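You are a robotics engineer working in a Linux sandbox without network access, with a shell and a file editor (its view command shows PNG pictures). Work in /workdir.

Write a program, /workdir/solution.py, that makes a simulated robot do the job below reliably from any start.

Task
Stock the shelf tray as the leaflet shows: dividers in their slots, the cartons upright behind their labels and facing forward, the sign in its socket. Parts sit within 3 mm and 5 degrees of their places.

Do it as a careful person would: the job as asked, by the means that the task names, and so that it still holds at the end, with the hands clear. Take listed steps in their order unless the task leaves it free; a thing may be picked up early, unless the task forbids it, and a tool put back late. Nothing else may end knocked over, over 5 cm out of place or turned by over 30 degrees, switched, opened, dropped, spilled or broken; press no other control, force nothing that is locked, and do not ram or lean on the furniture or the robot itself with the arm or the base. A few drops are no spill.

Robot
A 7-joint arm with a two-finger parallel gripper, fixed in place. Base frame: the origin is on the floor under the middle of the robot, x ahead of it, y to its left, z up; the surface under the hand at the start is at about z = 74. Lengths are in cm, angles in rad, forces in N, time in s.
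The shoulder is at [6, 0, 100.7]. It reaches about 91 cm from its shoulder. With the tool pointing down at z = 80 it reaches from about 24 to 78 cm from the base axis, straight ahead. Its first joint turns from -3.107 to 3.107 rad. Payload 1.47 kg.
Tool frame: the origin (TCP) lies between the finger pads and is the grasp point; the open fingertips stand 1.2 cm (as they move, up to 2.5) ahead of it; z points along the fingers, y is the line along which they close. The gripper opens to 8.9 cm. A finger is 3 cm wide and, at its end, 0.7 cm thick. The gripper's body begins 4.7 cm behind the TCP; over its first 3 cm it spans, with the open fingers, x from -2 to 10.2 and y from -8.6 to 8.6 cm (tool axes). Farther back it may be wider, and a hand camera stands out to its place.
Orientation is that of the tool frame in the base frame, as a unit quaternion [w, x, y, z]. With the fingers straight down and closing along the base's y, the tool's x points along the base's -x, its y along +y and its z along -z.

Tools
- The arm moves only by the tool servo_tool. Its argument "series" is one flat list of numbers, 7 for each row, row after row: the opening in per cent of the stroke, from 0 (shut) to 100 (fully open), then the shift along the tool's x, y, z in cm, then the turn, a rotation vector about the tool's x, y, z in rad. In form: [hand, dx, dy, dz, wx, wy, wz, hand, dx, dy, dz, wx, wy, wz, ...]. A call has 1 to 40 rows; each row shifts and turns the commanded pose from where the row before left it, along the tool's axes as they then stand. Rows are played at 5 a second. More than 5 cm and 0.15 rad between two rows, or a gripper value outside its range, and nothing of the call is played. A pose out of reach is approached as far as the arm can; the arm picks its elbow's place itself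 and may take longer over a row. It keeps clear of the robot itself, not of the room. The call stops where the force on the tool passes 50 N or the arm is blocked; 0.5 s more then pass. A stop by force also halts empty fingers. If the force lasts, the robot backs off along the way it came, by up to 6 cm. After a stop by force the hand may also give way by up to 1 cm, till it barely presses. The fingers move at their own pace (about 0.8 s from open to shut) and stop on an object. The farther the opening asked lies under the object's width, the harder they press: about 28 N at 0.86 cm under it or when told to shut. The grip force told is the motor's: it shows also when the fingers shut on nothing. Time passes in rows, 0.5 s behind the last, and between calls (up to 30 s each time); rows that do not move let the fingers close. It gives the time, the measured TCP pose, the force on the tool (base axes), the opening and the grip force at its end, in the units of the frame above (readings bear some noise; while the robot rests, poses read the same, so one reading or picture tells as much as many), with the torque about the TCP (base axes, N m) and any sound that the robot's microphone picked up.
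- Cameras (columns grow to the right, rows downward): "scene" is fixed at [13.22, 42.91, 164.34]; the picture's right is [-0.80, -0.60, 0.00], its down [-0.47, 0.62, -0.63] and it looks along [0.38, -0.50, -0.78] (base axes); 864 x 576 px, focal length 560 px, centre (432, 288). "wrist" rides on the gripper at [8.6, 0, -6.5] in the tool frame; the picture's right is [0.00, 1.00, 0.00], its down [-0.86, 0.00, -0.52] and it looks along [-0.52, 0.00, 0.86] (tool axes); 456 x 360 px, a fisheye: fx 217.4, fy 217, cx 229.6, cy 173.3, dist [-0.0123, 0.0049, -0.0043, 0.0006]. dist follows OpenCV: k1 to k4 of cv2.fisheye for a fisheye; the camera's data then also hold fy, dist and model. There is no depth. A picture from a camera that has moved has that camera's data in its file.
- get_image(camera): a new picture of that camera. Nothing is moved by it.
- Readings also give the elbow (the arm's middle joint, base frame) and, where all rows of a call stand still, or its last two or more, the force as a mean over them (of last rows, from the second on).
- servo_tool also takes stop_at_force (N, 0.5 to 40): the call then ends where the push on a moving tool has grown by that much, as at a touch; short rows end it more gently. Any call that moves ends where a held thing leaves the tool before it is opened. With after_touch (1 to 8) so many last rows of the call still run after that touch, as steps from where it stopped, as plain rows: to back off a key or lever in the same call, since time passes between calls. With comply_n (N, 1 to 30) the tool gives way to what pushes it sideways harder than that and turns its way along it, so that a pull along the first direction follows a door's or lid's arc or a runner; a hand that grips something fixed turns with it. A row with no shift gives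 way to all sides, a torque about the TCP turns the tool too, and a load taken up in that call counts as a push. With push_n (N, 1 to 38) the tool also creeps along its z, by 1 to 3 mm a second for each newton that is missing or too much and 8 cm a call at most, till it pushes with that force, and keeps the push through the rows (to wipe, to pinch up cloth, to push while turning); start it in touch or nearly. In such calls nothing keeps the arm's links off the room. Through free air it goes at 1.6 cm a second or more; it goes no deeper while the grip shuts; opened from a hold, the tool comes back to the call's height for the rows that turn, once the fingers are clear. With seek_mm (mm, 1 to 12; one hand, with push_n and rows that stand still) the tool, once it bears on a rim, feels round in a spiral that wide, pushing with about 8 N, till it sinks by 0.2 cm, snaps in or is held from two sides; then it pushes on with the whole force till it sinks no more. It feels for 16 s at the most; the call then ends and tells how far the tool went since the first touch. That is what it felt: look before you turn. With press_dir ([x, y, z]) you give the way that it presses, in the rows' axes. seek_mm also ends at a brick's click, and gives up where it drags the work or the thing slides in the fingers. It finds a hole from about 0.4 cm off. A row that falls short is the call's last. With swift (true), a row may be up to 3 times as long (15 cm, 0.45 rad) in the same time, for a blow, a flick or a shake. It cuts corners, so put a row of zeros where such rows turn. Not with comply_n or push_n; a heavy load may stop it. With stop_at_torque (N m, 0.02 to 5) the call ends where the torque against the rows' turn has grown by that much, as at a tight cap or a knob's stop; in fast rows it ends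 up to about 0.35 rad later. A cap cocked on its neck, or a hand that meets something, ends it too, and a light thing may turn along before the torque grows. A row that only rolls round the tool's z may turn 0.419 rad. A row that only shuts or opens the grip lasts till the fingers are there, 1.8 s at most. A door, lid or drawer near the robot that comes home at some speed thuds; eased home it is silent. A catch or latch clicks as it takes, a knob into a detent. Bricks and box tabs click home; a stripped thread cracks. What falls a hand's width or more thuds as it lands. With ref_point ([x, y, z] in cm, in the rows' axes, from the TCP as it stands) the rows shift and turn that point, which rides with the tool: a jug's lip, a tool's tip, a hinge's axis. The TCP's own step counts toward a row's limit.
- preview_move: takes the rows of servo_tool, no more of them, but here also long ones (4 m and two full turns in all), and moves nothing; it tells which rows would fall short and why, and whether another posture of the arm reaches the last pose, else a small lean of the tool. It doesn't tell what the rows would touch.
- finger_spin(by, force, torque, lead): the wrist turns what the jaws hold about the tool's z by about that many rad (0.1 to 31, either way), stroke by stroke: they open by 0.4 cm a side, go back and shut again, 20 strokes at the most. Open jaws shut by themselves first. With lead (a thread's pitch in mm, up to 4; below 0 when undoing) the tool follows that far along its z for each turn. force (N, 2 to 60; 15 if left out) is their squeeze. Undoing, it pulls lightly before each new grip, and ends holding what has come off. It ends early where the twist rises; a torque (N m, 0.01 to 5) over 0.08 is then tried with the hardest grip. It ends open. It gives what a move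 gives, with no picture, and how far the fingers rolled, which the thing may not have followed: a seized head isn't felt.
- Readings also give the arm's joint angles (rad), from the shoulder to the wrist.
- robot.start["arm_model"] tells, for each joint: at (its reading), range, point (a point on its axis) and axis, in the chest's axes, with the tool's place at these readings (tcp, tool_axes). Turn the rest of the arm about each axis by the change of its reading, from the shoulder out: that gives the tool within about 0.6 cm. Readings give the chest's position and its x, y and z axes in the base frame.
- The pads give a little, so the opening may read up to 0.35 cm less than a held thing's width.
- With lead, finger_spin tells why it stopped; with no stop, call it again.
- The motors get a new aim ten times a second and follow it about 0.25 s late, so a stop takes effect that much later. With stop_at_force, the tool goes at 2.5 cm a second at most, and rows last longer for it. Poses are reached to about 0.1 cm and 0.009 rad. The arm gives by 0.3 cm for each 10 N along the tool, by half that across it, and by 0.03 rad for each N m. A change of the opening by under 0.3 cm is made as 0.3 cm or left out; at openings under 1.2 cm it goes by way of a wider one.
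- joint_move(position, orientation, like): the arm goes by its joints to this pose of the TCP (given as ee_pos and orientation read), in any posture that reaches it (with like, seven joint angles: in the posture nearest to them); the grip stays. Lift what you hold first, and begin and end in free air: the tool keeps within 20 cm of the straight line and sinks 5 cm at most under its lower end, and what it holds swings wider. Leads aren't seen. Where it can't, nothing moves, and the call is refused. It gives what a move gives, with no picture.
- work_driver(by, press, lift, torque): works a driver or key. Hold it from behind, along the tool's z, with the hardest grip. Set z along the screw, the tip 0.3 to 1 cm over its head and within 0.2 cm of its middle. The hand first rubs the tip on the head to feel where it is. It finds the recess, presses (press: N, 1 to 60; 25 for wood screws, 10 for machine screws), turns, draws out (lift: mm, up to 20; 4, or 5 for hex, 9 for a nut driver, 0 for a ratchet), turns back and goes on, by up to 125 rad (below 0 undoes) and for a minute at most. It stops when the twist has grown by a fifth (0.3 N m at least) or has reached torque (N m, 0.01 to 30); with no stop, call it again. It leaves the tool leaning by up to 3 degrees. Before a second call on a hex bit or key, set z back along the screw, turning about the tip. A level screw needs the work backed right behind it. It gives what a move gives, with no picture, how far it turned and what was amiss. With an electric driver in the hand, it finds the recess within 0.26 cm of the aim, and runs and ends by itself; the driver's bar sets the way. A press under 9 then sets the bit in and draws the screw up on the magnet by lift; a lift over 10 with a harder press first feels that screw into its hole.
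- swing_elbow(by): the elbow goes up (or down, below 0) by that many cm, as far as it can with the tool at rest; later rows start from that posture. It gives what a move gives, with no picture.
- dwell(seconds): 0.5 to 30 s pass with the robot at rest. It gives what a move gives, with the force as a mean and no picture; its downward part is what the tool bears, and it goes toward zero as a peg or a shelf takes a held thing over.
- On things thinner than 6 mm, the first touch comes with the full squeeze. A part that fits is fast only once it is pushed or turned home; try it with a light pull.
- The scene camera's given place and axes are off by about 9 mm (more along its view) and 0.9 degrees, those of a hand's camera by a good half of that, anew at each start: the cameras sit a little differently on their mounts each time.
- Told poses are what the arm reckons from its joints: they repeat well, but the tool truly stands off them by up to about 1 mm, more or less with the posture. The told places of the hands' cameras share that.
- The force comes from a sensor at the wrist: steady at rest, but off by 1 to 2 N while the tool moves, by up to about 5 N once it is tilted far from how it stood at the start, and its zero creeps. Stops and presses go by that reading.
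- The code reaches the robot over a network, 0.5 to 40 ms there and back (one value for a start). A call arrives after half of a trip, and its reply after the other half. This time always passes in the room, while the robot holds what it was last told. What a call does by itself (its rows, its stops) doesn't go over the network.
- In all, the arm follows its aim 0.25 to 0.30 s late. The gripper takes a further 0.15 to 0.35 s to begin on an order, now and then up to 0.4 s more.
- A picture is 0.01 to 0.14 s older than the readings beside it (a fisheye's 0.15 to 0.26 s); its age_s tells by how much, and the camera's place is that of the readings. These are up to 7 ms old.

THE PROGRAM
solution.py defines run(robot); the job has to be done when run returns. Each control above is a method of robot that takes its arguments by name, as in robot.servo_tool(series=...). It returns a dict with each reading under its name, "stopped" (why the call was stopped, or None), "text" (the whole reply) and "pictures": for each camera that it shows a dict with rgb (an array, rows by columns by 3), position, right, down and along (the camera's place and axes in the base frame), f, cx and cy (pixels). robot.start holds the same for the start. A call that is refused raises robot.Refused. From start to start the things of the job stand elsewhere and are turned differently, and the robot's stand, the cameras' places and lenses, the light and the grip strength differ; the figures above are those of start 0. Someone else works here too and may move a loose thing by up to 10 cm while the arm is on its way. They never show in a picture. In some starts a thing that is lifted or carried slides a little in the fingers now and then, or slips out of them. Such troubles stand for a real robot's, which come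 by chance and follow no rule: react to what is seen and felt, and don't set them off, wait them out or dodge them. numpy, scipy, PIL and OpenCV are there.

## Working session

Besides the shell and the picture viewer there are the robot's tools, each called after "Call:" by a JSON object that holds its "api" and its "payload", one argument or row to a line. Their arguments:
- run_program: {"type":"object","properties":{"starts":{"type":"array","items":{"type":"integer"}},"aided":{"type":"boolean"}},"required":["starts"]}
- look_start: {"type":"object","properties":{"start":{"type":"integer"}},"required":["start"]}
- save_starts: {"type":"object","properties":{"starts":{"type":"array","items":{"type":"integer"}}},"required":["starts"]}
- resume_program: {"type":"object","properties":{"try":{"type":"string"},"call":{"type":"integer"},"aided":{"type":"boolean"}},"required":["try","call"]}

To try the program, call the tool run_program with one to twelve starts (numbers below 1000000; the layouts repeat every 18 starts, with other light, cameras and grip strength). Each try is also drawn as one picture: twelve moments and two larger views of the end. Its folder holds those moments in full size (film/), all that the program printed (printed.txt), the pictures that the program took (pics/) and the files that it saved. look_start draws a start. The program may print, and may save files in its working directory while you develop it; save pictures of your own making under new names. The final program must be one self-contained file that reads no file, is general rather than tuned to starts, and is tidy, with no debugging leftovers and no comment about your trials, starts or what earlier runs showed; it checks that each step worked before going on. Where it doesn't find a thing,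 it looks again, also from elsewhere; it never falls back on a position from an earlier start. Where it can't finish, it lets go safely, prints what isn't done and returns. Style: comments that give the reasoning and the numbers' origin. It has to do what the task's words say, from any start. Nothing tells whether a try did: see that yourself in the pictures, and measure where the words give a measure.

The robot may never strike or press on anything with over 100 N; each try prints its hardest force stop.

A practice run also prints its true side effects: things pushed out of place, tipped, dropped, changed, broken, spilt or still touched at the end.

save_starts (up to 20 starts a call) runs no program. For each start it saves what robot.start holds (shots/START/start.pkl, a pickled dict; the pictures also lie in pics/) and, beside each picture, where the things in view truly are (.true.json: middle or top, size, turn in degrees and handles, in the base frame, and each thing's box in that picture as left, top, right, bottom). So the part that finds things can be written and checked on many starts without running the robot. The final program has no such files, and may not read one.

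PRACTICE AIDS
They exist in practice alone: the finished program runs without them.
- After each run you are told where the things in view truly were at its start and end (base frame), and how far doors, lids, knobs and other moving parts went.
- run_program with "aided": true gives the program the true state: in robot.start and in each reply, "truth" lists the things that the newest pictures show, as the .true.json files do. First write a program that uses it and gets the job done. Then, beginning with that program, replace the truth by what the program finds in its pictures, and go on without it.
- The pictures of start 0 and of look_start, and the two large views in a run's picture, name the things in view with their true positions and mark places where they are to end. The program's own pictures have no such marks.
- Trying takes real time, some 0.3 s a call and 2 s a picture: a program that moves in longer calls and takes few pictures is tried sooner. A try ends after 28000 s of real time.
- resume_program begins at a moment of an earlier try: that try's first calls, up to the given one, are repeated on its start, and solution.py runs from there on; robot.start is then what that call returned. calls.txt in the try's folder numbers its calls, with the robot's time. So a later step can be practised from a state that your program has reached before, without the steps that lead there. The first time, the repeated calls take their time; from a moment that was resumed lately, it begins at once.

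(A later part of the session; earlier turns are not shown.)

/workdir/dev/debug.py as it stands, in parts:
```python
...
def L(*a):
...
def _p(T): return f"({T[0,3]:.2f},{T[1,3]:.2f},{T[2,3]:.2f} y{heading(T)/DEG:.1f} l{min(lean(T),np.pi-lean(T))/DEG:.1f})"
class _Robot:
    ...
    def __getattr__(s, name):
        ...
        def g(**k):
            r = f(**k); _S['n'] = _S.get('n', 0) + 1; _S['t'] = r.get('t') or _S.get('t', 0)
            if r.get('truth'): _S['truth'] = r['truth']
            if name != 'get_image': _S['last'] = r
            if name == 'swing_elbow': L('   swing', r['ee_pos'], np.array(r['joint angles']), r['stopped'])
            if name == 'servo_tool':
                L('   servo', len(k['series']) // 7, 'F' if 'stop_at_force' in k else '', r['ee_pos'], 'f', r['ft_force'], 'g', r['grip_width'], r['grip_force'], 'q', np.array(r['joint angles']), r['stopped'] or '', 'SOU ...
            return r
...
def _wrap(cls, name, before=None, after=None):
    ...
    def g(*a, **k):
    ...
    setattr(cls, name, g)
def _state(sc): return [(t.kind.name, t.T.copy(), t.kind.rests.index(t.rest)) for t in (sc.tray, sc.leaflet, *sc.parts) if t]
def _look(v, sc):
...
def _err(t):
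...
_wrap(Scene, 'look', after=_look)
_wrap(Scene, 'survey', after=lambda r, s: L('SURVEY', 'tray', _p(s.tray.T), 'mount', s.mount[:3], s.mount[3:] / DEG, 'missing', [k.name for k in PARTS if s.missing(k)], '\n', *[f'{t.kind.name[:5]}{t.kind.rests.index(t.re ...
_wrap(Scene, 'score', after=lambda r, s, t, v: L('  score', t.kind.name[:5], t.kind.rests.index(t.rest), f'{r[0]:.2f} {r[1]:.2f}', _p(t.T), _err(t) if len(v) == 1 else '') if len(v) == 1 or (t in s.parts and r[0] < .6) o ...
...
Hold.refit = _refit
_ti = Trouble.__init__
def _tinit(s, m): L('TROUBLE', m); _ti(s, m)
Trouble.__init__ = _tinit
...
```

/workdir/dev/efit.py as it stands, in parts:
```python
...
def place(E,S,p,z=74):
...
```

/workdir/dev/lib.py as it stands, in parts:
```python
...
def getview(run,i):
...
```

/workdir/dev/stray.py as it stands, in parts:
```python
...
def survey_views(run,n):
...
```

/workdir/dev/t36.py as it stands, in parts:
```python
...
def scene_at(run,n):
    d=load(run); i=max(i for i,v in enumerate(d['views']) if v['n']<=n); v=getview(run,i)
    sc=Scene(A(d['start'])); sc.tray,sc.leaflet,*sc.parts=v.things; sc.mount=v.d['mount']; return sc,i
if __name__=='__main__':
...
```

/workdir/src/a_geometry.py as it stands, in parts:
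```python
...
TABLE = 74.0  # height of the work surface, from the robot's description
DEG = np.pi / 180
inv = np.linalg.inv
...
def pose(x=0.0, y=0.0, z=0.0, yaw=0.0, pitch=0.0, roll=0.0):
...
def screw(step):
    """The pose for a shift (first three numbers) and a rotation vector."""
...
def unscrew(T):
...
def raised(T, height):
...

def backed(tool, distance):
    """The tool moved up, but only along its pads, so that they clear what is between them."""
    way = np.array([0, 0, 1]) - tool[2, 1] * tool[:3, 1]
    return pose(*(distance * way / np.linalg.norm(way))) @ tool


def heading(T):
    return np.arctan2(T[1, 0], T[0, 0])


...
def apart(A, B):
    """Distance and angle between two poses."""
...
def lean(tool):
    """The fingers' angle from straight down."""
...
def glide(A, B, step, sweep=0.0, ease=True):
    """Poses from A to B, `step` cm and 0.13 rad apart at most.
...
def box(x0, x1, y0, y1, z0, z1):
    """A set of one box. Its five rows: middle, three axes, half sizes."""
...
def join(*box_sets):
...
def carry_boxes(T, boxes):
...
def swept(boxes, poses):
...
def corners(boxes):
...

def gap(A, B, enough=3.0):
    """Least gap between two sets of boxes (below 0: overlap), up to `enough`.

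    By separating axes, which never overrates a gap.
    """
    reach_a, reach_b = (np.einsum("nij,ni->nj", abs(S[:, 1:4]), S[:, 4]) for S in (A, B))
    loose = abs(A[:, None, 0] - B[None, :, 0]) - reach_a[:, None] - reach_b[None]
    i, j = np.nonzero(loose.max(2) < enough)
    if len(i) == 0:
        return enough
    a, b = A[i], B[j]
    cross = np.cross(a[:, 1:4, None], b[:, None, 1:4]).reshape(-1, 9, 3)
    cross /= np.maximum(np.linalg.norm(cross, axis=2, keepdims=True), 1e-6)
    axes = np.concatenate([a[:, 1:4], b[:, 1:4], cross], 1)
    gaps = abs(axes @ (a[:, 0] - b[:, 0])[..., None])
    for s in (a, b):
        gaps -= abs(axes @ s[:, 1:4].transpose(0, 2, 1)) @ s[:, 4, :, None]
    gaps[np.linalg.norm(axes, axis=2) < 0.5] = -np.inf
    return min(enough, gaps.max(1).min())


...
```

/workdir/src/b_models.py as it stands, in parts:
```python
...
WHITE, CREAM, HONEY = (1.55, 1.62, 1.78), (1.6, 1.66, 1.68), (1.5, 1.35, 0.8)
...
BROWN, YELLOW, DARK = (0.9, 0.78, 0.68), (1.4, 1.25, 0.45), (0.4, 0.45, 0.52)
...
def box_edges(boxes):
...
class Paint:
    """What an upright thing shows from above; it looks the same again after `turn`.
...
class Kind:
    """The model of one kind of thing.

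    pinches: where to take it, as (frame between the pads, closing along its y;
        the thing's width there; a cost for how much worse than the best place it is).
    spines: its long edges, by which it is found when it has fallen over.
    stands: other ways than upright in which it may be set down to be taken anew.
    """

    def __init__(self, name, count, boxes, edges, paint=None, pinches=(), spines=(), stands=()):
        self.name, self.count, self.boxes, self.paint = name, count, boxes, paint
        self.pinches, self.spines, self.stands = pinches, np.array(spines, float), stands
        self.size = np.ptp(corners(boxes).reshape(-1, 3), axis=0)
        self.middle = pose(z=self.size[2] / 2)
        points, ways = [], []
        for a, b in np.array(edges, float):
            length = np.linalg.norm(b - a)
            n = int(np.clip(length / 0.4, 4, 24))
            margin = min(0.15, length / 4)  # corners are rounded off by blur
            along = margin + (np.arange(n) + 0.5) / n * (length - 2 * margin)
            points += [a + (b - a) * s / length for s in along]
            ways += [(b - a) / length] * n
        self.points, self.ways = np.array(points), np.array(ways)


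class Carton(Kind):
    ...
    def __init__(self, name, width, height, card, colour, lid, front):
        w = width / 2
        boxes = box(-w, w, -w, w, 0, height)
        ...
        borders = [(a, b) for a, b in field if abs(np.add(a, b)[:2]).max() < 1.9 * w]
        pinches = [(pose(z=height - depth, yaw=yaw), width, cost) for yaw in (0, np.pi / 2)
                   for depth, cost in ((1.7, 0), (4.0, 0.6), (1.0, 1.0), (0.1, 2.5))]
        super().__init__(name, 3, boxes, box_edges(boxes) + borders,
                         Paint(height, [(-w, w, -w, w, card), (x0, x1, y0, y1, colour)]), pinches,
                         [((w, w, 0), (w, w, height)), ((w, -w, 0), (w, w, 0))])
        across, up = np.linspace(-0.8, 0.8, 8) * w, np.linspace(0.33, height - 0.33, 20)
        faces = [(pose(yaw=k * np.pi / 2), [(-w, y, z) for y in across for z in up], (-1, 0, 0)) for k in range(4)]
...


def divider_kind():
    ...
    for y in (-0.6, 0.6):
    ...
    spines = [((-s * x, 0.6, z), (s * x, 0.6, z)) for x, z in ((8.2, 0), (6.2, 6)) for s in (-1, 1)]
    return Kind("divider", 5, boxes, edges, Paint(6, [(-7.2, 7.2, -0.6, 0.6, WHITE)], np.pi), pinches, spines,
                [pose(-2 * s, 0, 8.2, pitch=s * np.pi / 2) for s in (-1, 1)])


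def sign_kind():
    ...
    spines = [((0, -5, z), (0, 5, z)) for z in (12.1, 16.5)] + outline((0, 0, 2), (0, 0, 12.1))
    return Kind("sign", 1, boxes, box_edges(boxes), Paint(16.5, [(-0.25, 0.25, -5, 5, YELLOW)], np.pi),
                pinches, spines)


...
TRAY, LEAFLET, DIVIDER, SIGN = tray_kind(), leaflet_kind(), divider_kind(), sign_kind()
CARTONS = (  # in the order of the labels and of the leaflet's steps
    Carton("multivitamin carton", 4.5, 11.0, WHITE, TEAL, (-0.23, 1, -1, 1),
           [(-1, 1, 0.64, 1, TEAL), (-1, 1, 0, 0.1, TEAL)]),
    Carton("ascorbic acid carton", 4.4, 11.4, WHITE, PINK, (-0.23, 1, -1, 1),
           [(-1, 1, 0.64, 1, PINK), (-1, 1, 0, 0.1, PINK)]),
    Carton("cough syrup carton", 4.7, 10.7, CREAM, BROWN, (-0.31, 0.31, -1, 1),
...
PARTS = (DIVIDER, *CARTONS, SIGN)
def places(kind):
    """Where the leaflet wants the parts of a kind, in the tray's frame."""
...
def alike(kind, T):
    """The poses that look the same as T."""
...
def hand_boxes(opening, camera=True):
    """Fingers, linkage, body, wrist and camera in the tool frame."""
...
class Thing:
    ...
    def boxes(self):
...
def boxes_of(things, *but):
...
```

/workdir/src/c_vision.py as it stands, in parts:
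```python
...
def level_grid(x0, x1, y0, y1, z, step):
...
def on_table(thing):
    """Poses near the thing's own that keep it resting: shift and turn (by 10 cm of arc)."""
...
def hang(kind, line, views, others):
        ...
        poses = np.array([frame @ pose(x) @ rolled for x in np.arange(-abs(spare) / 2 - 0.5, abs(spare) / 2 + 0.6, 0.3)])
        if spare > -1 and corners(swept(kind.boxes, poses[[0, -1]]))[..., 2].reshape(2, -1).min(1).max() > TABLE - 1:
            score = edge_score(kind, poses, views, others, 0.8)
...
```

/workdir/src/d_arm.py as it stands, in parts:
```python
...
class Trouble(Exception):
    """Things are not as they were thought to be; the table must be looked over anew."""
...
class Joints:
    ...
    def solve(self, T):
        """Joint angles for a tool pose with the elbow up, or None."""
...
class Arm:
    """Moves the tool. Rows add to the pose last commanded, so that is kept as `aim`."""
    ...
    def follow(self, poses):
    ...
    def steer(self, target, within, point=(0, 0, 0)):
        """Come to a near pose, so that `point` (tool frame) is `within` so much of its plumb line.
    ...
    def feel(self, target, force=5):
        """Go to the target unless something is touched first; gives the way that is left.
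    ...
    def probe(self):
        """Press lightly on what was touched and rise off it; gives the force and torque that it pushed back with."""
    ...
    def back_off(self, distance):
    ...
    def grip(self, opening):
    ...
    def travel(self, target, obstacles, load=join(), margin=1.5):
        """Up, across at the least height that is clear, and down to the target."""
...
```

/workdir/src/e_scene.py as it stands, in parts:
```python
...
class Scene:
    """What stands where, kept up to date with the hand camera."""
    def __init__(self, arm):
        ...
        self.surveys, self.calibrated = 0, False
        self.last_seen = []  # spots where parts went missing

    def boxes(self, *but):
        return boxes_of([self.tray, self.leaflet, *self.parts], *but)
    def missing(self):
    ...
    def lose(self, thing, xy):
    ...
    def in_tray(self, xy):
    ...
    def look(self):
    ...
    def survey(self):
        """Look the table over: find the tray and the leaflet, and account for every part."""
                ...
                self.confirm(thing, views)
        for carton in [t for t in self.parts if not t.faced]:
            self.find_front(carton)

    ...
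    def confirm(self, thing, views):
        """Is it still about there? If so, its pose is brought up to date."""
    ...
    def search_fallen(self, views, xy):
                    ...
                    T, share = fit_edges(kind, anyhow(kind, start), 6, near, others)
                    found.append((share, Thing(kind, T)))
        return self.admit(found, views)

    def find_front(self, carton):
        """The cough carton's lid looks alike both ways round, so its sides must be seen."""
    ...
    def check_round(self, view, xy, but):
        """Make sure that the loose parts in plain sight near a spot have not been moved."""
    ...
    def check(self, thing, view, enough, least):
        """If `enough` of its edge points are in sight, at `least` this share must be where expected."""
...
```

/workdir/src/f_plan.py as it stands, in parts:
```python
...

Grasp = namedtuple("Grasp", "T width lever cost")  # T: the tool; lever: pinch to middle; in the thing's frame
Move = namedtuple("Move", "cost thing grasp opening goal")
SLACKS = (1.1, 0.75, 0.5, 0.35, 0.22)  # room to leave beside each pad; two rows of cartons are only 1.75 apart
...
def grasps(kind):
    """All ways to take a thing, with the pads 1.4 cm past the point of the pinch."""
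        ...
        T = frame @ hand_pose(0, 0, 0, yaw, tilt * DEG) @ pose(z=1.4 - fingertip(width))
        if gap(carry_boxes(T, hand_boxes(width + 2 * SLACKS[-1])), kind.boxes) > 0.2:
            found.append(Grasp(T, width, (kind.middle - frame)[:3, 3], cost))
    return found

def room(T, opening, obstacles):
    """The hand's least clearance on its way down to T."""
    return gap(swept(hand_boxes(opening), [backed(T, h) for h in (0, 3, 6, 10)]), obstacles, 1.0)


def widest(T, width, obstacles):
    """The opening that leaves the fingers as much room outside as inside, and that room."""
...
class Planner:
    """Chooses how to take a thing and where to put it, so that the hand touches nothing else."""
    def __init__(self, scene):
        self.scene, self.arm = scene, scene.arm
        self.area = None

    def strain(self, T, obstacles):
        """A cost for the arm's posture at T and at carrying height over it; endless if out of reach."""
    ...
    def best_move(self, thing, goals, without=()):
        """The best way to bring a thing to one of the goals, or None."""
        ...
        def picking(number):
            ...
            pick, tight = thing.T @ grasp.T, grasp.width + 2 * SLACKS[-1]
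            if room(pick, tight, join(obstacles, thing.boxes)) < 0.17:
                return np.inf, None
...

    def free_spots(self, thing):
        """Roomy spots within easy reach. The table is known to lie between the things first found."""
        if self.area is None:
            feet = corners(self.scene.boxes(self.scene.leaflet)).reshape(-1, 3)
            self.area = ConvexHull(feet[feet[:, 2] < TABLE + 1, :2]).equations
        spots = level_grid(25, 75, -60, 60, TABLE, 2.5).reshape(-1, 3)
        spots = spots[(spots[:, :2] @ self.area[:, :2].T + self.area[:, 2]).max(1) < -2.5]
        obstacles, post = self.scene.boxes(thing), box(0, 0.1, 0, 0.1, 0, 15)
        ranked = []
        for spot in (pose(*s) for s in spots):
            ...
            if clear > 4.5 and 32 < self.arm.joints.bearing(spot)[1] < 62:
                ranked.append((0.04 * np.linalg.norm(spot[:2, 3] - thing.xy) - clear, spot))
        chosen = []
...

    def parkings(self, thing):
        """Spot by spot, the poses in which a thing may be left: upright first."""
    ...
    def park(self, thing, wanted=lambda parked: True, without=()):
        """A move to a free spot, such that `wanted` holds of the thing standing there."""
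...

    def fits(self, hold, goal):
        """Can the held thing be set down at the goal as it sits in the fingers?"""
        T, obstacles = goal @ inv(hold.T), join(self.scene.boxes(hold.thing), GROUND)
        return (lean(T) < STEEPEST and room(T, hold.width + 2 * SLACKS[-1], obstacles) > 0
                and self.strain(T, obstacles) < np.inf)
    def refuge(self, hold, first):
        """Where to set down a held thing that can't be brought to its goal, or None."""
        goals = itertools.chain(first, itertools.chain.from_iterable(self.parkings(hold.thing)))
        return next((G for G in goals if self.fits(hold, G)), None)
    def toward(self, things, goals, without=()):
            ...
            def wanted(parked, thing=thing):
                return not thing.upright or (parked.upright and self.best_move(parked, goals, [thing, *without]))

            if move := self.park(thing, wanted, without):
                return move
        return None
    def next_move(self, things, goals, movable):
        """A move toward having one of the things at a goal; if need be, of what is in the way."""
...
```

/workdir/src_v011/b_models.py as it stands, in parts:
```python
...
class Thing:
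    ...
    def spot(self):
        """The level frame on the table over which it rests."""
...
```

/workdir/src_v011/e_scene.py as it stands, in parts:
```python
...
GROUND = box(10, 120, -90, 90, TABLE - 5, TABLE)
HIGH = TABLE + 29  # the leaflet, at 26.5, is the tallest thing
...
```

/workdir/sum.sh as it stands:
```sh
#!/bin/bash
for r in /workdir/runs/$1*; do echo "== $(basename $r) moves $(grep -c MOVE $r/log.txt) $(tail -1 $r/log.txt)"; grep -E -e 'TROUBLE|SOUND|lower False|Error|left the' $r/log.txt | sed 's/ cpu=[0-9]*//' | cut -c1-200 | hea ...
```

```bash
cd /workdir && python - <<'E'
s=open('src/a_geometry.py').read()
a=s.index('def backed('); b=s.index('def heading(')
s=s[:a]+'''def backed(tool, distance):
    return tool @ pose(z=-distance)


'''+s[b:]
open('src/a_geometry.py','w').write(s)
s=open('src/f_plan.py').read()
s=s.replace('''Grasp = namedtuple("Grasp", "T width lever cost")  # T: the tool; lever: pinch to middle; in the thing's frame
''','''# In the thing's frame, T is the tool and `lever` leads from the pinch to the thing's middle.
# Backed off by `standoff`, the hand is well clear of the thing.
Grasp = namedtuple("Grasp", "T width lever standoff cost")
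''')
s=s.replace('''        if gap(carry_boxes(T, hand_boxes(width + 2 * SLACKS[-1])), kind.boxes) > 0.2:
            found.append(Grasp(T, width, (kind.middle - frame)[:3, 3], cost))
''','''        hand = hand_boxes(width + 2 * SLACKS[-1])
        gaps = np.array([gap(carry_boxes(backed(T, d), hand), kind.boxes) for d in range(11)])
        if gaps.min() > 0.2 and gaps[-1] > 2.4:
            found.append(Grasp(T, width, (kind.middle - frame)[:3, 3], max(6, (gaps > 2.4).argmax()), cost))
''')
s=s.replace('''    """The hand's least clearance on its way down to T."""
    return gap(swept(hand_boxes(opening), [backed(T, h) for h in (0, 3, 6, 10)]), obstacles, 1.0)
''','''    """The hand's least clearance round T: empty, it comes and goes along its fingers; loaded, plumb."""
    poses = [raised(backed(T, d), h) for d in (0, 4, 8) for h in (0, 3, 6, 10)]
    return gap(swept(hand_boxes(opening), poses), obstacles, 1.0)
''')
s=s.replace('room(pick, tight, join(obstacles, thing.boxes))','room(pick, tight, obstacles)')
s=s.replace('hold.width','hold.grasp.width')
open('src/f_plan.py','w').write(s)
E
cat > src/g_job.py <<'E'
# --------------------------------------------------------------------- job

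Hold = namedtuple("Hold", "thing grasp T origin")  # T: the thing in the tool frame; origin: where it stood
RIMS = {DIVIDER: 2.6, SIGN: 1.8}  # how high the slots' and the socket's rims stand over the floor


class Job:
    def __init__(self, robot):
        self.arm = Arm(robot)
        self.scene = Scene(self.arm)
        self.planner = Planner(self.scene)
        self.hold = None

    def goals(self, kind):
        return [self.scene.tray.T @ P for P in places(kind)]

    def review(self, thing, within):
        """Note whether a thing sits in one of its places; the task allows 3 mm and 5 degrees."""
        thing.home = None
        for number, goal in enumerate(self.goals(thing.kind)):
            for G in alike(thing.kind, goal):
                shift, turn = apart(thing.T, G)
                if shift < within and turn < 3.5 * DEG and thing.faced:
                    thing.home = number

    def open_places(self, kind):
        taken = {t.home for t in self.scene.parts if t.kind is kind}
        return [n for n in range(kind.count) if n not in taken]

    def is_holding(self):
        """The pads give by up to 0.35 cm; without the thing they close by 0.9, or shut."""
        hold = self.hold
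        if hold:
            hold.thing.T = self.arm.tool @ hold.T
            if abs(self.arm.opening - hold.grasp.width) > min(0.45, 0.75 * hold.grasp.width):
                self.scene.lose(hold.thing, hold.thing.xy)
                self.hold = None
        return self.hold is not None

    def take(self, move):
        """Look at the thing from just over it, go in, and grip; False if it needs a new plan."""
        arm, scene, thing, grasp = self.arm, self.scene, move.thing, move.grasp
        planned = thing.T
        arm.grip(move.opening)
        arm.travel(backed(thing.T @ grasp.T, grasp.standoff), scene.boxes())
        view = scene.look()
        if not scene.confirm(thing, [view]):
            raise Trouble(f"the {thing.kind.name} is not where it was")
        scene.check_round(view, thing.xy, thing)
        shift, turn = apart(planned, thing.T)
        if shift > 0.4 or turn > 4 * DEG:
            return False
        pick = thing.T @ grasp.T
        arm.steer(backed(pick, grasp.standoff - 2), min(0.15, (move.opening - grasp.width) / 6))
        if arm.feel(pick) > 0.3:
            arm.back_off(grasp.standoff)
            raise Trouble(f"the fingers met something on their way to the {thing.kind.name}")
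        arm.grip(grasp.width - 0.9)  # from 0.86 under the width on they press with full force
        # The pads centre it and turn it square to themselves.
        held = screw(unscrew(inv(arm.tool) @ pick) * (1, 0, 1, 0, 1, 0)) @ inv(grasp.T)
        self.hold = Hold(thing, grasp, held, thing.T)
        if not self.is_holding():
            arm.grip(move.opening)
            arm.back_off(grasp.standoff)
            raise Trouble(f"the {thing.kind.name} is not between the fingers")
        return True

    def lower(self, goal):
        """Let the held thing down until it stands; where a rim catches it, move it off the rim."""
        arm, hold = self.arm, self.hold
        foot, target = hold.T[:3, 3], goal @ inv(hold.T)
        rim = RIMS.get(hold.thing.kind, 0)

        def height():
            return arm.tool[2, 3] - target[2, 3]

        arm.steer(raised(target, height()), 0.1, foot)
        touched = arm.feel(raised(target, rim + 0.8))
        for _ in range(7):
            if not touched:  # the joints' play shows anew after each long way
                arm.steer(raised(target, height()), 0.05, foot)
                arm.feel(raised(target, -0.5))
            if not self.is_holding():
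                raise Trouble(f"the {hold.thing.kind.name} slipped out")
            # If it has slid down in the fingers, it meets the floor early.
            if height() < 1.2 or self.stands_at(goal):
                return
            force, torque = arm.probe()
            touched = False
            target = pose(*0.15 * self.way_off(force, torque, goal)) @ target
        raise Trouble(f"the {hold.thing.kind.name} does not go down to its place")

    def stands_at(self, goal):
        """Does the held thing look more like standing at the goal than like hanging where it should?"""
        thing, view = self.hold.thing, self.scene.look()
        fits = [fit_edges(thing.kind, on_table(Thing(thing.kind, T)), 3, [view], self.scene.boxes(thing))
                for T in (goal, thing.T)]
        (seen, standing), (_, hanging) = fits
        return standing > max(0.5, hanging + 0.1) and apart(seen, goal)[0] < 0.5

    def way_off(self, force, torque, goal):
        """The level direction that takes the held thing off what pushes it so."""
        if np.hypot(*force[:2]) > 0.4 * force[2]:  # a chamfer shows the way
            way = force[:2]
        else:  # the torque tells where under its foot the push acts
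            foot = (self.arm.tool @ self.hold.T)[:3, 3] - self.arm.tool[:3, 3]
            way = -np.cross((0, 0, 1), torque - np.cross(foot, force))[:2]
        return np.r_[way / (np.linalg.norm(way) + 1e-9), 0]

    def put(self, goal):
        """Carry the held thing over the goal, set it down and look how it stands."""
        arm, scene, hold = self.arm, self.scene, self.hold
        thing = hold.thing
        obstacles = join(scene.boxes(thing), GROUND)
        # On the way it may slide down in the fingers by a centimetre or two.
        hover = next(raised(goal, h) for h in np.arange(5.0, 40)
                     if gap(carry_boxes(raised(goal, h), thing.kind.boxes), obstacles) >= 2.5)
        arm.travel(hover @ inv(hold.T), obstacles, carry_boxes(hold.T, thing.kind.boxes), 2.4)
        view = scene.look()
        if not self.is_holding():
            raise Trouble(f"the {thing.kind.name} slipped out")
        scene.check_round(view, goal[:2, 3], thing)
        if scene.in_tray(goal[:2, 3]):
            scene.check(scene.tray, view, 150, 0.5)
        self.lower(goal)
        thing.T = goal
        self.let_go()
        if not scene.confirm(thing, [scene.look()]):
            raise Trouble(f"the {thing.kind.name} does not stand where it was put")
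        self.review(thing, 0.22)

    def let_go(self):
        hold, self.hold = self.hold, None
        opening, _ = widest(self.arm.tool, hold.grasp.width, self.scene.boxes(hold.thing))
        self.arm.grip(max(opening, 1.6))  # under 1.2 the fingers would open wider first
        self.arm.back_off(hold.grasp.standoff + 1)

    def free_hand(self):
        """After a trouble, set down what is still held: where it came from, or on a free spot."""
        for attempt in range(3):
            if self.is_holding():
                back = attempt == 0 and not self.scene.in_tray(self.hold.origin[:2, 3])
                goal = self.planner.refuge(self.hold, [self.hold.origin] * back)
                try:
                    if goal is not None:
                        self.put(goal)
                except Trouble as trouble:
                    print(trouble)
        if self.is_holding():  # at least it is not dropped
            self.arm.feel(raised(self.arm.aim, TABLE - self.arm.aim[2, 3]))
            if self.is_holding():
                self.let_go()

    def step(self, kind):
        """Make the next move toward having this kind of part in its places."""
        loose, numbers = [t for t in self.scene.parts if t.home is None], self.open_places(kind)
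        things = [t for t in loose if t.kind is kind]
        if not things:
            raise Trouble(f"a {kind.name} was not found")
        if kind in CARTONS and len(numbers) > 1:
            numbers = [n for n in numbers if n < 2]
        goals = [A for n in numbers for A in alike(kind, self.goals(kind)[n])]
        fallen = (self.planner.park(t) for t in loose if not t.upright)
        move = next(filter(None, fallen), None) or self.planner.next_move(things, goals, loose)
        if move is None:
            raise Trouble(f"no way was found to place a {kind.name}")
        if not move.thing.faced and self.scene.in_tray(move.goal[:2, 3]):
            self.scene.find_front(move.thing)
            if not move.thing.faced:
                raise Trouble(f"the front of a {kind.name} was not seen")
        elif self.take(move):
            self.put(move.goal)

    def do(self):
        """Work in the leaflet's order. After any trouble, and at the end, the table is looked over."""
        troubles, known, checked = dict.fromkeys(PARTS, 0), False, False
        for _ in range(90):  # 18 moves if all goes well
            kind = next((k for k in PARTS if self.open_places(k) and troubles[k] < 6), None)
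            try:
                if not known or not (kind or checked):
                    self.scene.survey()
                    known = checked = True
                    for thing in self.scene.parts:
                        self.review(thing, 0.27)
                elif kind:
                    checked = False
                    self.step(kind)
                else:
                    return
            except Trouble as trouble:
                print(trouble)
                known = False
                troubles[kind or SIGN] += 1
                self.free_hand()
                if sum(troubles.values()) > 16:
                    return


def run(robot):
    job = Job(robot)
    try:
        job.do()
        job.arm.follow(glide(job.arm.aim, raised(job.arm.aim, max(0, HIGH - job.arm.aim[2, 3])), 2))
    except (Trouble, robot.Refused) as trouble:
        print(trouble)
    for kind in PARTS:
        if job.open_places(kind):
            print(f"Not done: {len(job.open_places(kind))} x {kind.name} not in place.")
E
python - <<'E'
s=open('/workdir/dev/debug.py').read()
s=s.replace("(t.kind.name, t.T.copy(), t.kind.rests.index(t.rest))","(t.kind.name, t.T.copy(), t.home)")
a=s.index("_wrap(Scene, 'survey'"); b=s.index("_ti = Trouble")
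s=s[:a]+'''def _rel(s, t): return f'{t.kind.name[:3]}' + (str(min(((inv(s.tray.T @ P) @ t.T)[:2, 3] for P in places(t.kind)), key=np.linalg.norm)) if s.in_tray(t.xy) and t.upright else _p(t.T))
_wrap(Scene, 'survey', after=lambda r, s: L('SURVEY', 'tray', _p(s.tray.T), 'mount', s.mount[:3], s.mount[3:] / DEG, 'missing', [k.name for k in s.missing()], '\\n', *[_rel(s, t) for t in s.parts]))
_wrap(Scene, 'seat_camera', after=lambda r, s, t, v, a: L('  seat', r, len(v), _p(s.tray.T) if s.tray else '', s.mount[:3], s.mount[3:] / DEG))
_wrap(Scene, 'lose', before=lambda s, t, xy: L('LOST', t.kind.name, _p(t.T)))
_wrap(Scene, 'admit', after=lambda r, s, f, v: L('  admit', r, *[f'{t.kind.name[:3]} {sh:.2f}{_p(t.T)}{"*" * (t in s.parts)}' for sh, t in sorted(f, key=lambda f: -f[0])[:5]]) if s.surveys > 1 or s.missing() else 0)
_se = settle
def settle(thing, views, others, *a):
    r = _se(thing, views, others, *a)
    if len(views) == 1 or (thing.home is not None and r < .6): L('  settle', thing.kind.name[:5], f'{r:.2f}', _p(thing.T), _err(thing) if len(views) == 1 else '')
    return r
_or = orient
def orient(c, views, others):
    r = _or(c, views, others)
    if len(views) == 1: L('  print', f'{r[1]:.2f} {r[2]:.1f}', 'TURNED' if apart(r[0], c.T)[1] > .1 else '')
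    return r
_wrap(Job, 'take', before=lambda j, m: L('MOVE', m.thing.kind.name, _p(m.thing.T), '->', _p(inv(j.scene.tray.T) @ m.goal) if j.scene.in_tray(m.goal[:2, 3]) else 'PARK' + _p(m.goal), f'cost {m.cost:.2f} open {m.opening:.1f} grasp', _p(m.grasp.T)))
_wrap(Job, 'lower', after=lambda r, j, g: L('  lowered', (inv(g) @ j.arm.tool @ j.hold.T)[:3, 3]))
_wrap(Job, 'stands_at', after=lambda r, j, g: L('  EARLY', r, (inv(g) @ j.hold.thing.T)[:3, 3], [f'{f[0][1]:.2f}' for f in _S['fits'][-2:]], _err(j.hold.thing)))
_wrap(Job, 'way_off', after=lambda r, j, f, t, g: L('  PROBE', f, t, '->', r))
_wrap(Job, 'put', after=lambda r, j, g: L('  placed', *[(t.home, (inv(g) @ t.T)[:2, 3]) for t in j.scene.parts if apart(t.T, g)[0] < 2]))
_fe = fit_edges
def fit_edges(kind, place, free, views, others, *a):
    r = _fe(kind, place, free, views, others, *a); _S.setdefault('fits', []).append((r, place(np.zeros(free)))); del _S['fits'][:-3]
    if kind is TRAY: L('  trayfit', len(views), f'{r[1]:.2f} {apart(r[0], place(np.zeros(free)))[0]:.2f}')
    return r
'''+s[b:]
s=s.replace("def _tinit(s, m): L('TROUBLE', m); _ti(s, m)","def _tinit(s, m): L('TROUBLE', m, [f'{f[0][1]:.2f}' for f in _S.get('fits', [])[-1:]]); _ti(s, m)")
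s=s.replace("r['stopped'] or '', 'SOUND'","(r['stopped'] or '')[:70], 'SOUND'")
open('/workdir/dev/debug.py','w').write(s)
s=open('/workdir/sum.sh').read().replace('lower False','EARLY|PROBE|LOST|PARK|TURNED')
open('/workdir/sum.sh','w').write(s)
E
./build.sh dev/debug.py && cat > dev/t45.py <<'E'
from t36 import *
from stray import survey_views
for K in PARTS:
    t0=time.time(); print(K.name,len(grasps(K)),sorted({g.standoff for g in grasps(K)}),f'{time.time()-t0:.1f}s')
for run,n,xy in (('011_start15',812,[(54,14),(68,-36)]),('011_start14',400,[(47,6)]),('011_start12',985,[(60,5)])):
    vs=survey_views(run,n); sc,i=scene_at(run,vs[-1].d['n'])
    if '15' in run: sc.parts=[t for t in sc.parts if not(t.kind is CARTONS[2] and t.T[2,3]<74.3 and t.T[1,3]<-40 and t.T[0,3]>65)]
    sc.parts=[t for t in sc.parts if t.kind is DIVIDER or sc.confirm(t,vs)]
    for t in sc.parts:
        if not t.upright: t.T=pose(*t.T[:3,3],heading(t.T))
    print(run,[k.name for k in sc.missing()]); pl=Planner(sc)
    for p in xy:
        t0=time.time(); r=sc.search_fallen(vs,np.array(p)); t=sc.parts[-1]
        print(' ',r,t.kind.name,(t.T@t.kind.middle)[:3,3],t.T[:3,2],t.T[:3,0],t.faced,f'{time.time()-t0:.0f}s')
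        if r:
            t0=time.time(); m=pl.park(t)
            print('   park',m and (round(m.cost,1),m.goal[:3,3],round(heading(m.goal)/DEG),m.grasp.T[:3,3],m.opening,[(round(lean(T@m.grasp.T)/DEG),sc.arm.joints.solve(T@m.grasp.T)) for T in (t.T,m.goal)]),f'{time.time()-t0:.0f}s')
E
grep -n "def survey_views" -A8 dev/stray.py; python dev/t45.py
```

```text
49:def survey_views(run,n):
50-    V=load(run)['views']; I=[i for i,d in enumerate(V) if d['n']<=n][-10:]; return [getview(run,i) for i in I]
51-if __name__=='__main__':
52-    ims=[]
53-    for run,n,xy in (('011_start15',812,(54,14)),('011_start15',812,(68,-36)),('011_start14',400,(47,6)),('011_start12',985,(60,5))):
54-        vs=survey_views(run,n); th=vs[-1].things
55-        if '15' in run: th=[t for t in th if not(t.kind is COUGH and t.T[2,3]<74.3 and t.T[1,3]<-40 and t.T[0,3]>65)]
56-        t0=time.time(); P=stray_edges(vs,boxes_of(th),xy); print(len(P),time.time()-t0)
57-        ims.append(plot(P,th,np.array(xy)))
divider 444 [6, np.int64(7), np.int64(8), np.int64(9), np.int64(10)] 1.4s
multivitamin carton 340 [6, np.int64(7), np.int64(8), np.int64(9)] 0.5s
ascorbic acid carton 340 [6, np.int64(7), np.int64(8), np.int64(9)] 0.5s
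cough syrup carton 340 [6, np.int64(7), np.int64(8), np.int64(9), np.int64(10)] 0.5s
allergy syrup carton 340 [6, np.int64(7), np.int64(8), np.int64(9), np.int64(10)] 0.5s
sign 224 [6, np.int64(7), np.int64(8), np.int64(9), np.int64(10)] 0.5s
011_start15 ['ascorbic acid carton', 'cough syrup carton']
  True ascorbic acid carton [53.76 16.72 76.1 ] [-0.11  0.99 -0.01] [0.99 0.11 0.01] True 11s
   park None 0s
  True cough syrup carton [ 70.71 -38.73  76.26] [ 0.83 -0.56  0.01] [0.56 0.83 0.  ] True 4s
   park None 0s
011_start14 ['multivitamin carton']
  True multivitamin carton [44.49 10.77 76.22] [-0.43 -0.9   0.01] [-0.01 -0.01 -1.  ] True 9s
   park None 0s
011_start12 ['sign']
  True sign [61.94 -2.39 78.16] [-0.02 -0.98  0.18] [-1.    0.02 -0.  ] True 23s
   park None 0s
```

```bash
cd /workdir && python - <<'E'
s=open('src/f_plan.py').read()
s=s.replace('''        self.area = None

''','''
''').replace('''        """Roomy spots within easy reach. The table is known to lie between the things first found."""
        if self.area is None:
            feet = corners(self.scene.boxes(self.scene.leaflet)).reshape(-1, 3)
            self.area = ConvexHull(feet[feet[:, 2] < TABLE + 1, :2]).equations
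        spots = level_grid(25, 75, -60, 60, TABLE, 2.5).reshape(-1, 3)
        spots = spots[(spots[:, :2] @ self.area[:, :2].T + self.area[:, 2]).max(1) < -2.5]
''','''        """Roomy spots within easy reach. The table is known to lie between where things have stood."""
        sides = ConvexHull(self.scene.feet).equations
        spots = level_grid(25, 75, -60, 60, TABLE, 2.5).reshape(-1, 3)
        spots = spots[(spots[:, :2] @ sides[:, :2].T + sides[:, 2]).max(1) < -2.5]
''')
open('src/f_plan.py','w').write(s)
s=open('src/e_scene.py').read()
s=s.replace('''        self.last_seen = []  # spots where parts went missing
''','''        self.last_seen = []  # spots where parts went missing
        self.feet = []       # spots where things have stood on the table
''').replace('''        for carton in [t for t in self.parts if not t.faced]:
''','''        points = corners(self.boxes(self.leaflet)).reshape(-1, 3)
        self.feet += list(points[points[:, 2] < TABLE + 0.1, :2])
        for carton in [t for t in self.parts if not t.faced]:
''')
open('src/e_scene.py','w').write(s)
s=open('dev/t36.py').read()
s=s.replace("sc.mount=v.d['mount']; return","sc.mount=v.d['mount']; th=getview(run,18).things; P=corners(boxes_of(th,th[1])).reshape(-1,3); sc.feet=list(P[P[:,2]<74.1,:2]); return")
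open('dev/t36.py','w').write(s)
E
python dev/t45.py | tail -12
```

```text
sign 224 [6, np.int64(7), np.int64(8), np.int64(9), np.int64(10)] 0.5s
011_start15 ['ascorbic acid carton', 'cough syrup carton']
  True ascorbic acid carton [53.76 16.72 76.1 ] [-0.11  0.99 -0.01] [0.99 0.11 0.01] True 11s
   park None 0s
  True cough syrup carton [ 70.71 -38.73  76.26] [ 0.83 -0.56  0.01] [0.56 0.83 0.  ] True 5s
   park None 1s
011_start14 ['multivitamin carton']
  True multivitamin carton [44.49 10.77 76.22] [-0.43 -0.9   0.01] [-0.01 -0.01 -1.  ] True 9s
   park None 0s
011_start12 ['sign']
  True sign [61.94 -2.39 78.16] [-0.02 -0.98  0.18] [-1.    0.02 -0.  ] True 23s
   park (np.float64(5.0), array([ 62.5, -20. ,  74. ]), -60, array([-0.  , -0.62, 15.45]), 1.4, [(44, array([-0.42,  0.76,  0.  ,  1.53,  0.72,  1.29,  0.8 ])), (36, array([-0.48,  0.33,  0.  ,  1.97,  0.9 ,  0.69, -1.67]))]) 0s
```

```bash
cd /workdir && python - <<'E'
s=open('src/b_models.py').read()
s=s.replace('''        pinches = [(pose(z=height - depth, yaw=yaw), width, cost) for yaw in (0, np.pi / 2)
                   for depth, cost in ((1.7, 0), (4.0, 0.6), (1.0, 1.0), (0.1, 2.5))]
''','''        # Shallower pinches fit between full rows; those off the middle are for when it lies.
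        pinches = [(pose(z=height - depth, yaw=yaw) @ pose(x), width, cost) for yaw in (0, np.pi / 2)
                   for x, depth, cost in ((0, 1.7, 0), (0, 1, 1), (0, 0.1, 2.5), (0.8, 4, 1), (-0.8, 4, 1))]
''')
open('src/b_models.py','w').write(s)
s=open('src/e_scene.py').read()
s=s.replace('''                    found.append((share, Thing(kind, T)))
''','''                    lowest = corners(carry_boxes(T, kind.boxes))[..., 2].min() - TABLE
                    found.append((share, Thing(kind, raised(T, -lowest) if abs(lowest) < 0.3 else T)))
''')
open('src/e_scene.py','w').write(s)
E
python dev/t45.py | tail -11; ./build.sh dev/debug.py
```

```text
011_start15 ['ascorbic acid carton', 'cough syrup carton']
  True ascorbic acid carton [53.75 16.72 76.26] [-0.11  0.99 -0.01] [0.99 0.11 0.01] True 11s
   park (np.float64(4.2), array([50., 20., 74.]), 150, array([-0.  , -1.5 ,  8.03]), 6.6000000000000005, [(42, array([ 0.64,  0.68,  0.  ,  1.72, -0.67,  1.24,  2.49])), (48, array([ 0.61,  0.92,  0.  ,  1.18, -0.33,  1.82, -0.38]))]) 0s
  True cough syrup carton [ 70.71 -38.73  76.42] [ 0.83 -0.56  0.01] [0.56 0.83 0.  ] True 4s
   park None 2s
011_start14 ['multivitamin carton']
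  True multivitamin carton [44.49 10.77 76.33] [-0.43 -0.9   0.01] [-0.01 -0.01 -1.  ] True 10s
   park None 1s
011_start12 ['sign']
  True sign [61.94 -2.39 78.23] [-0.02 -0.98  0.18] [-1.    0.02 -0.  ] True 25s
   park (np.float64(5.0), array([ 62.5, -20. ,  74. ]), -60, array([-0.  , -0.62, 15.45]), 1.4, [(44, array([-0.42,  0.76,  0.  ,  1.53,  0.72,  1.29,  0.8 ])), (36, array([-0.48,  0.33,  0.  ,  1.97,  0.9 ,  0.69, -1.67]))]) 0s
```

```bash
cd /workdir && python - <<'E'
s=open('src/b_models.py').read()
s=s.replace('''    stands: other ways than upright in which it may be set down to be taken anew.
''','''    tumbles: the turns that give its other ways to stand or lie. They make up `stands`,
        its poses over a spot of the table, with the upright one first.
''').replace("spines=(), stands=()):","spines=(), tumbles=()):").replace('''        self.pinches, self.spines, self.stands = pinches, np.array(spines, float), stands
''','''        self.pinches, self.spines = pinches, np.array(spines, float)
''').replace('''        self.middle = pose(z=self.size[2] / 2)
''','''        self.middle = pose(z=self.size[2] / 2)
        turned = [T @ inv(self.middle) for T in (pose(), *tumbles)]
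        self.stands = [raised(T, -lowest(carry_boxes(T, boxes))) for T in turned]
''')
s=s.replace('''                         [((w, w, 0), (w, w, height)), ((w, -w, 0), (w, w, 0))])
''','''                         [((w, w, 0), (w, w, height)), ((w, -w, 0), (w, w, 0))],
                         [pose(pitch=np.pi / 2) @ pose(yaw=k * np.pi / 2) for k in range(4)])
''')
s=s.replace('''    return Kind("divider", 5, boxes, edges, Paint(6, [(-7.2, 7.2, -0.6, 0.6, WHITE)], np.pi), pinches, spines,
                [pose(-2 * s, 0, 8.2, pitch=s * np.pi / 2) for s in (-1, 1)])
''','''    tumbles = [pose(pitch=s * np.pi / 2) for s in (-1, 1)] + [pose(roll=s * np.pi / 2) for s in (-1, 1)]
    return Kind("divider", 5, boxes, edges, Paint(6, [(-7.2, 7.2, -0.6, 0.6, WHITE)], np.pi),
                pinches, spines, tumbles)
''')
s=s.replace('''    return Kind("sign", 1, boxes, box_edges(boxes), Paint(16.5, [(-0.25, 0.25, -5, 5, YELLOW)], np.pi),
                pinches, spines)
''','''    tumbles = [pose(pitch=s * 96.3 * DEG) for s in (-1, 1)] + [pose(roll=s * 77.9 * DEG) for s in (-1, 1)]
    return Kind("sign", 1, boxes, box_edges(boxes), Paint(16.5, [(-0.25, 0.25, -5, 5, YELLOW)], np.pi),
                pinches, spines, tumbles)
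''')
open('src/b_models.py','w').write(s)
s=open('src/a_geometry.py').read()
s=s.replace('''def gap(A''','''def lowest(boxes):
    return corners(boxes)[..., 2].min()


def gap(A''')
open('src/a_geometry.py','w').write(s)
s=open('src/c_vision.py').read()
s=s.replace("corners(swept(kind.boxes, poses[[0, -1]]))[..., 2].reshape(2, -1).min(1).max() > TABLE - 1","max(lowest(carry_boxes(T, kind.boxes)) for T in poses[[0, -1]]) > TABLE - 1")
open('src/c_vision.py','w').write(s)
s=open('src/e_scene.py').read()
s=s.replace('''                    lowest = corners(carry_boxes(T, kind.boxes))[..., 2].min() - TABLE
                    found.append((share, Thing(kind, raised(T, -lowest) if abs(lowest) < 0.3 else T)))
''','''                    afloat = lowest(carry_boxes(T, kind.boxes)) - TABLE
                    found.append((share, Thing(kind, raised(T, -afloat) if abs(afloat) < 0.3 else T)))
''')
open('src/e_scene.py','w').write(s)
s=open('src/f_plan.py').read()
s=s.replace("def free_spots(self, thing):","def free_spots(self, near, obstacles):").replace("obstacles, post = self.scene.boxes(thing), box(0, 0.1, 0, 0.1, 0, 15)\n        ranked = []","post, ranked = box(0, 0.1, 0, 0.1, 0, 15), []").replace("spot[:2, 3] - thing.xy","spot[:2, 3] - near")
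a=s.index('    def parkings('); b=s.index('    def fits(')
s=s[:a]+'''    def parkings(self, thing, stands, without=()):
        """Spot by spot, the poses in which a thing may be left."""
        obstacles = self.scene.boxes(thing, *without)
        for stand, spot in itertools.product(stands, self.free_spots(thing.xy, obstacles)):
            goals = [spot @ pose(yaw=turn * DEG) @ stand for turn in sorted(range(-180, 180, 30), key=abs)]
            yield [G for G in goals if gap(carry_boxes(G, thing.kind.boxes), obstacles) > 1.5]

    def park(self, thing, wanted, without=(), stand=0):
        """A move to a free spot, such that `wanted` holds of the thing standing there."""
        for goals in self.parkings(thing, [thing.kind.stands[stand]], without):
            while move := self.best_move(thing, goals, without):
                if wanted(Thing(thing.kind, move.goal)):
                    return move
                goals = [G for G in goals if G is not move.goal]
        return None

    def set_up(self, thing, without=(), stands=None):
        """A move toward having a fallen thing upright: at once, or by way of its other stands."""
        for stand in range(stands or len(thing.kind.stands)):
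            def wanted(parked, stand=stand):
                return stand == 0 or self.set_up(parked, [thing, *without], stand)

            if move := self.park(thing, wanted, without, stand):
                return move
        return None

'''+s[b:]
s=s.replace("itertools.chain.from_iterable(self.parkings(hold.thing)))","*self.parkings(hold.thing, hold.thing.kind.stands))")
s=s.replace('''                return not thing.upright or (parked.upright and self.best_move(parked, goals, [thing, *without]))

            if move := self.park(thing, wanted, without):
''','''                return self.best_move(parked, goals, [thing, *without])

            if move := self.park(thing, wanted, without) if thing.upright else self.set_up(thing, without):
''')
open('src/f_plan.py','w').write(s)
s=open('src/g_job.py').read()
s=s.replace("self.planner.park(t) for t in loose","self.planner.set_up(t) for t in loose")
open('src/g_job.py','w').write(s)
E
sed -i 's/m=pl.park(t)/m=pl.set_up(t)/; s/round(heading(m.goal)\/DEG),/m.goal[:3,2],/' dev/t45.py; python dev/t45.py | tail -10; ./build.sh dev/debug.py
```

```text
  True ascorbic acid carton [53.75 16.72 76.26] [-0.11  0.99 -0.01] [0.99 0.11 0.01] True 12s
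   park (np.float64(4.2), array([50., 20., 74.]), array([0., 0., 1.]), array([-0.  , -1.5 ,  8.03]), 6.6000000000000005, [(42, array([ 0.64,  0.68,  0.  ,  1.72, -0.67,  1.24,  2.49])), (48, array([ 0.61,  0.92,  0.  ,  1.18, -0.33,  1.82, -0.38]))]) 0s
  True cough syrup carton [ 70.71 -38.73  76.42] [ 0.83 -0.56  0.01] [0.56 0.83 0.  ] True 5s
   park (np.float64(2.1), array([ 55.37, -30.18,  76.35]), array([0.87, 0.5 , 0.  ]), array([0.  , 1.66, 6.42]), 6.9, [(19, array([-0.54,  1.06,  0.  ,  1.06, -0.03,  0.69,  0.08])), (18, array([-0.52,  0.63,  0.  ,  1.78,  0.47,  0.62, -1.41]))]) 3s
011_start14 ['multivitamin carton']
  True multivitamin carton [44.49 10.77 76.33] [-0.43 -0.9   0.01] [-0.01 -0.01 -1.  ] True 10s
   park (np.float64(1.8), array([37.74, 17.75, 76.25]), array([ 0.87, -0.5 ,  0.  ]), array([-1.73,  0.  ,  7.1 ]), 6.7, [(5, array([0.23, 0.09, 0.  , 2.59, 0.19, 0.42, 2.08])), (6, array([0.33, 0.18, 0.  , 2.42, 0.14, 0.61, 0.74]))]) 1s
011_start12 ['sign']
  True sign [61.94 -2.39 78.23] [-0.02 -0.98  0.18] [-1.    0.02 -0.  ] True 25s
   park (np.float64(5.0), array([ 62.5, -20. ,  74. ]), array([0., 0., 1.]), array([-0.  , -0.62, 15.45]), 1.4, [(44, array([-0.42,  0.76,  0.  ,  1.53,  0.72,  1.29,  0.8 ])), (36, array([-0.48,  0.33,  0.  ,  1.97,  0.9 ,  0.69, -1.67]))]) 0s
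```

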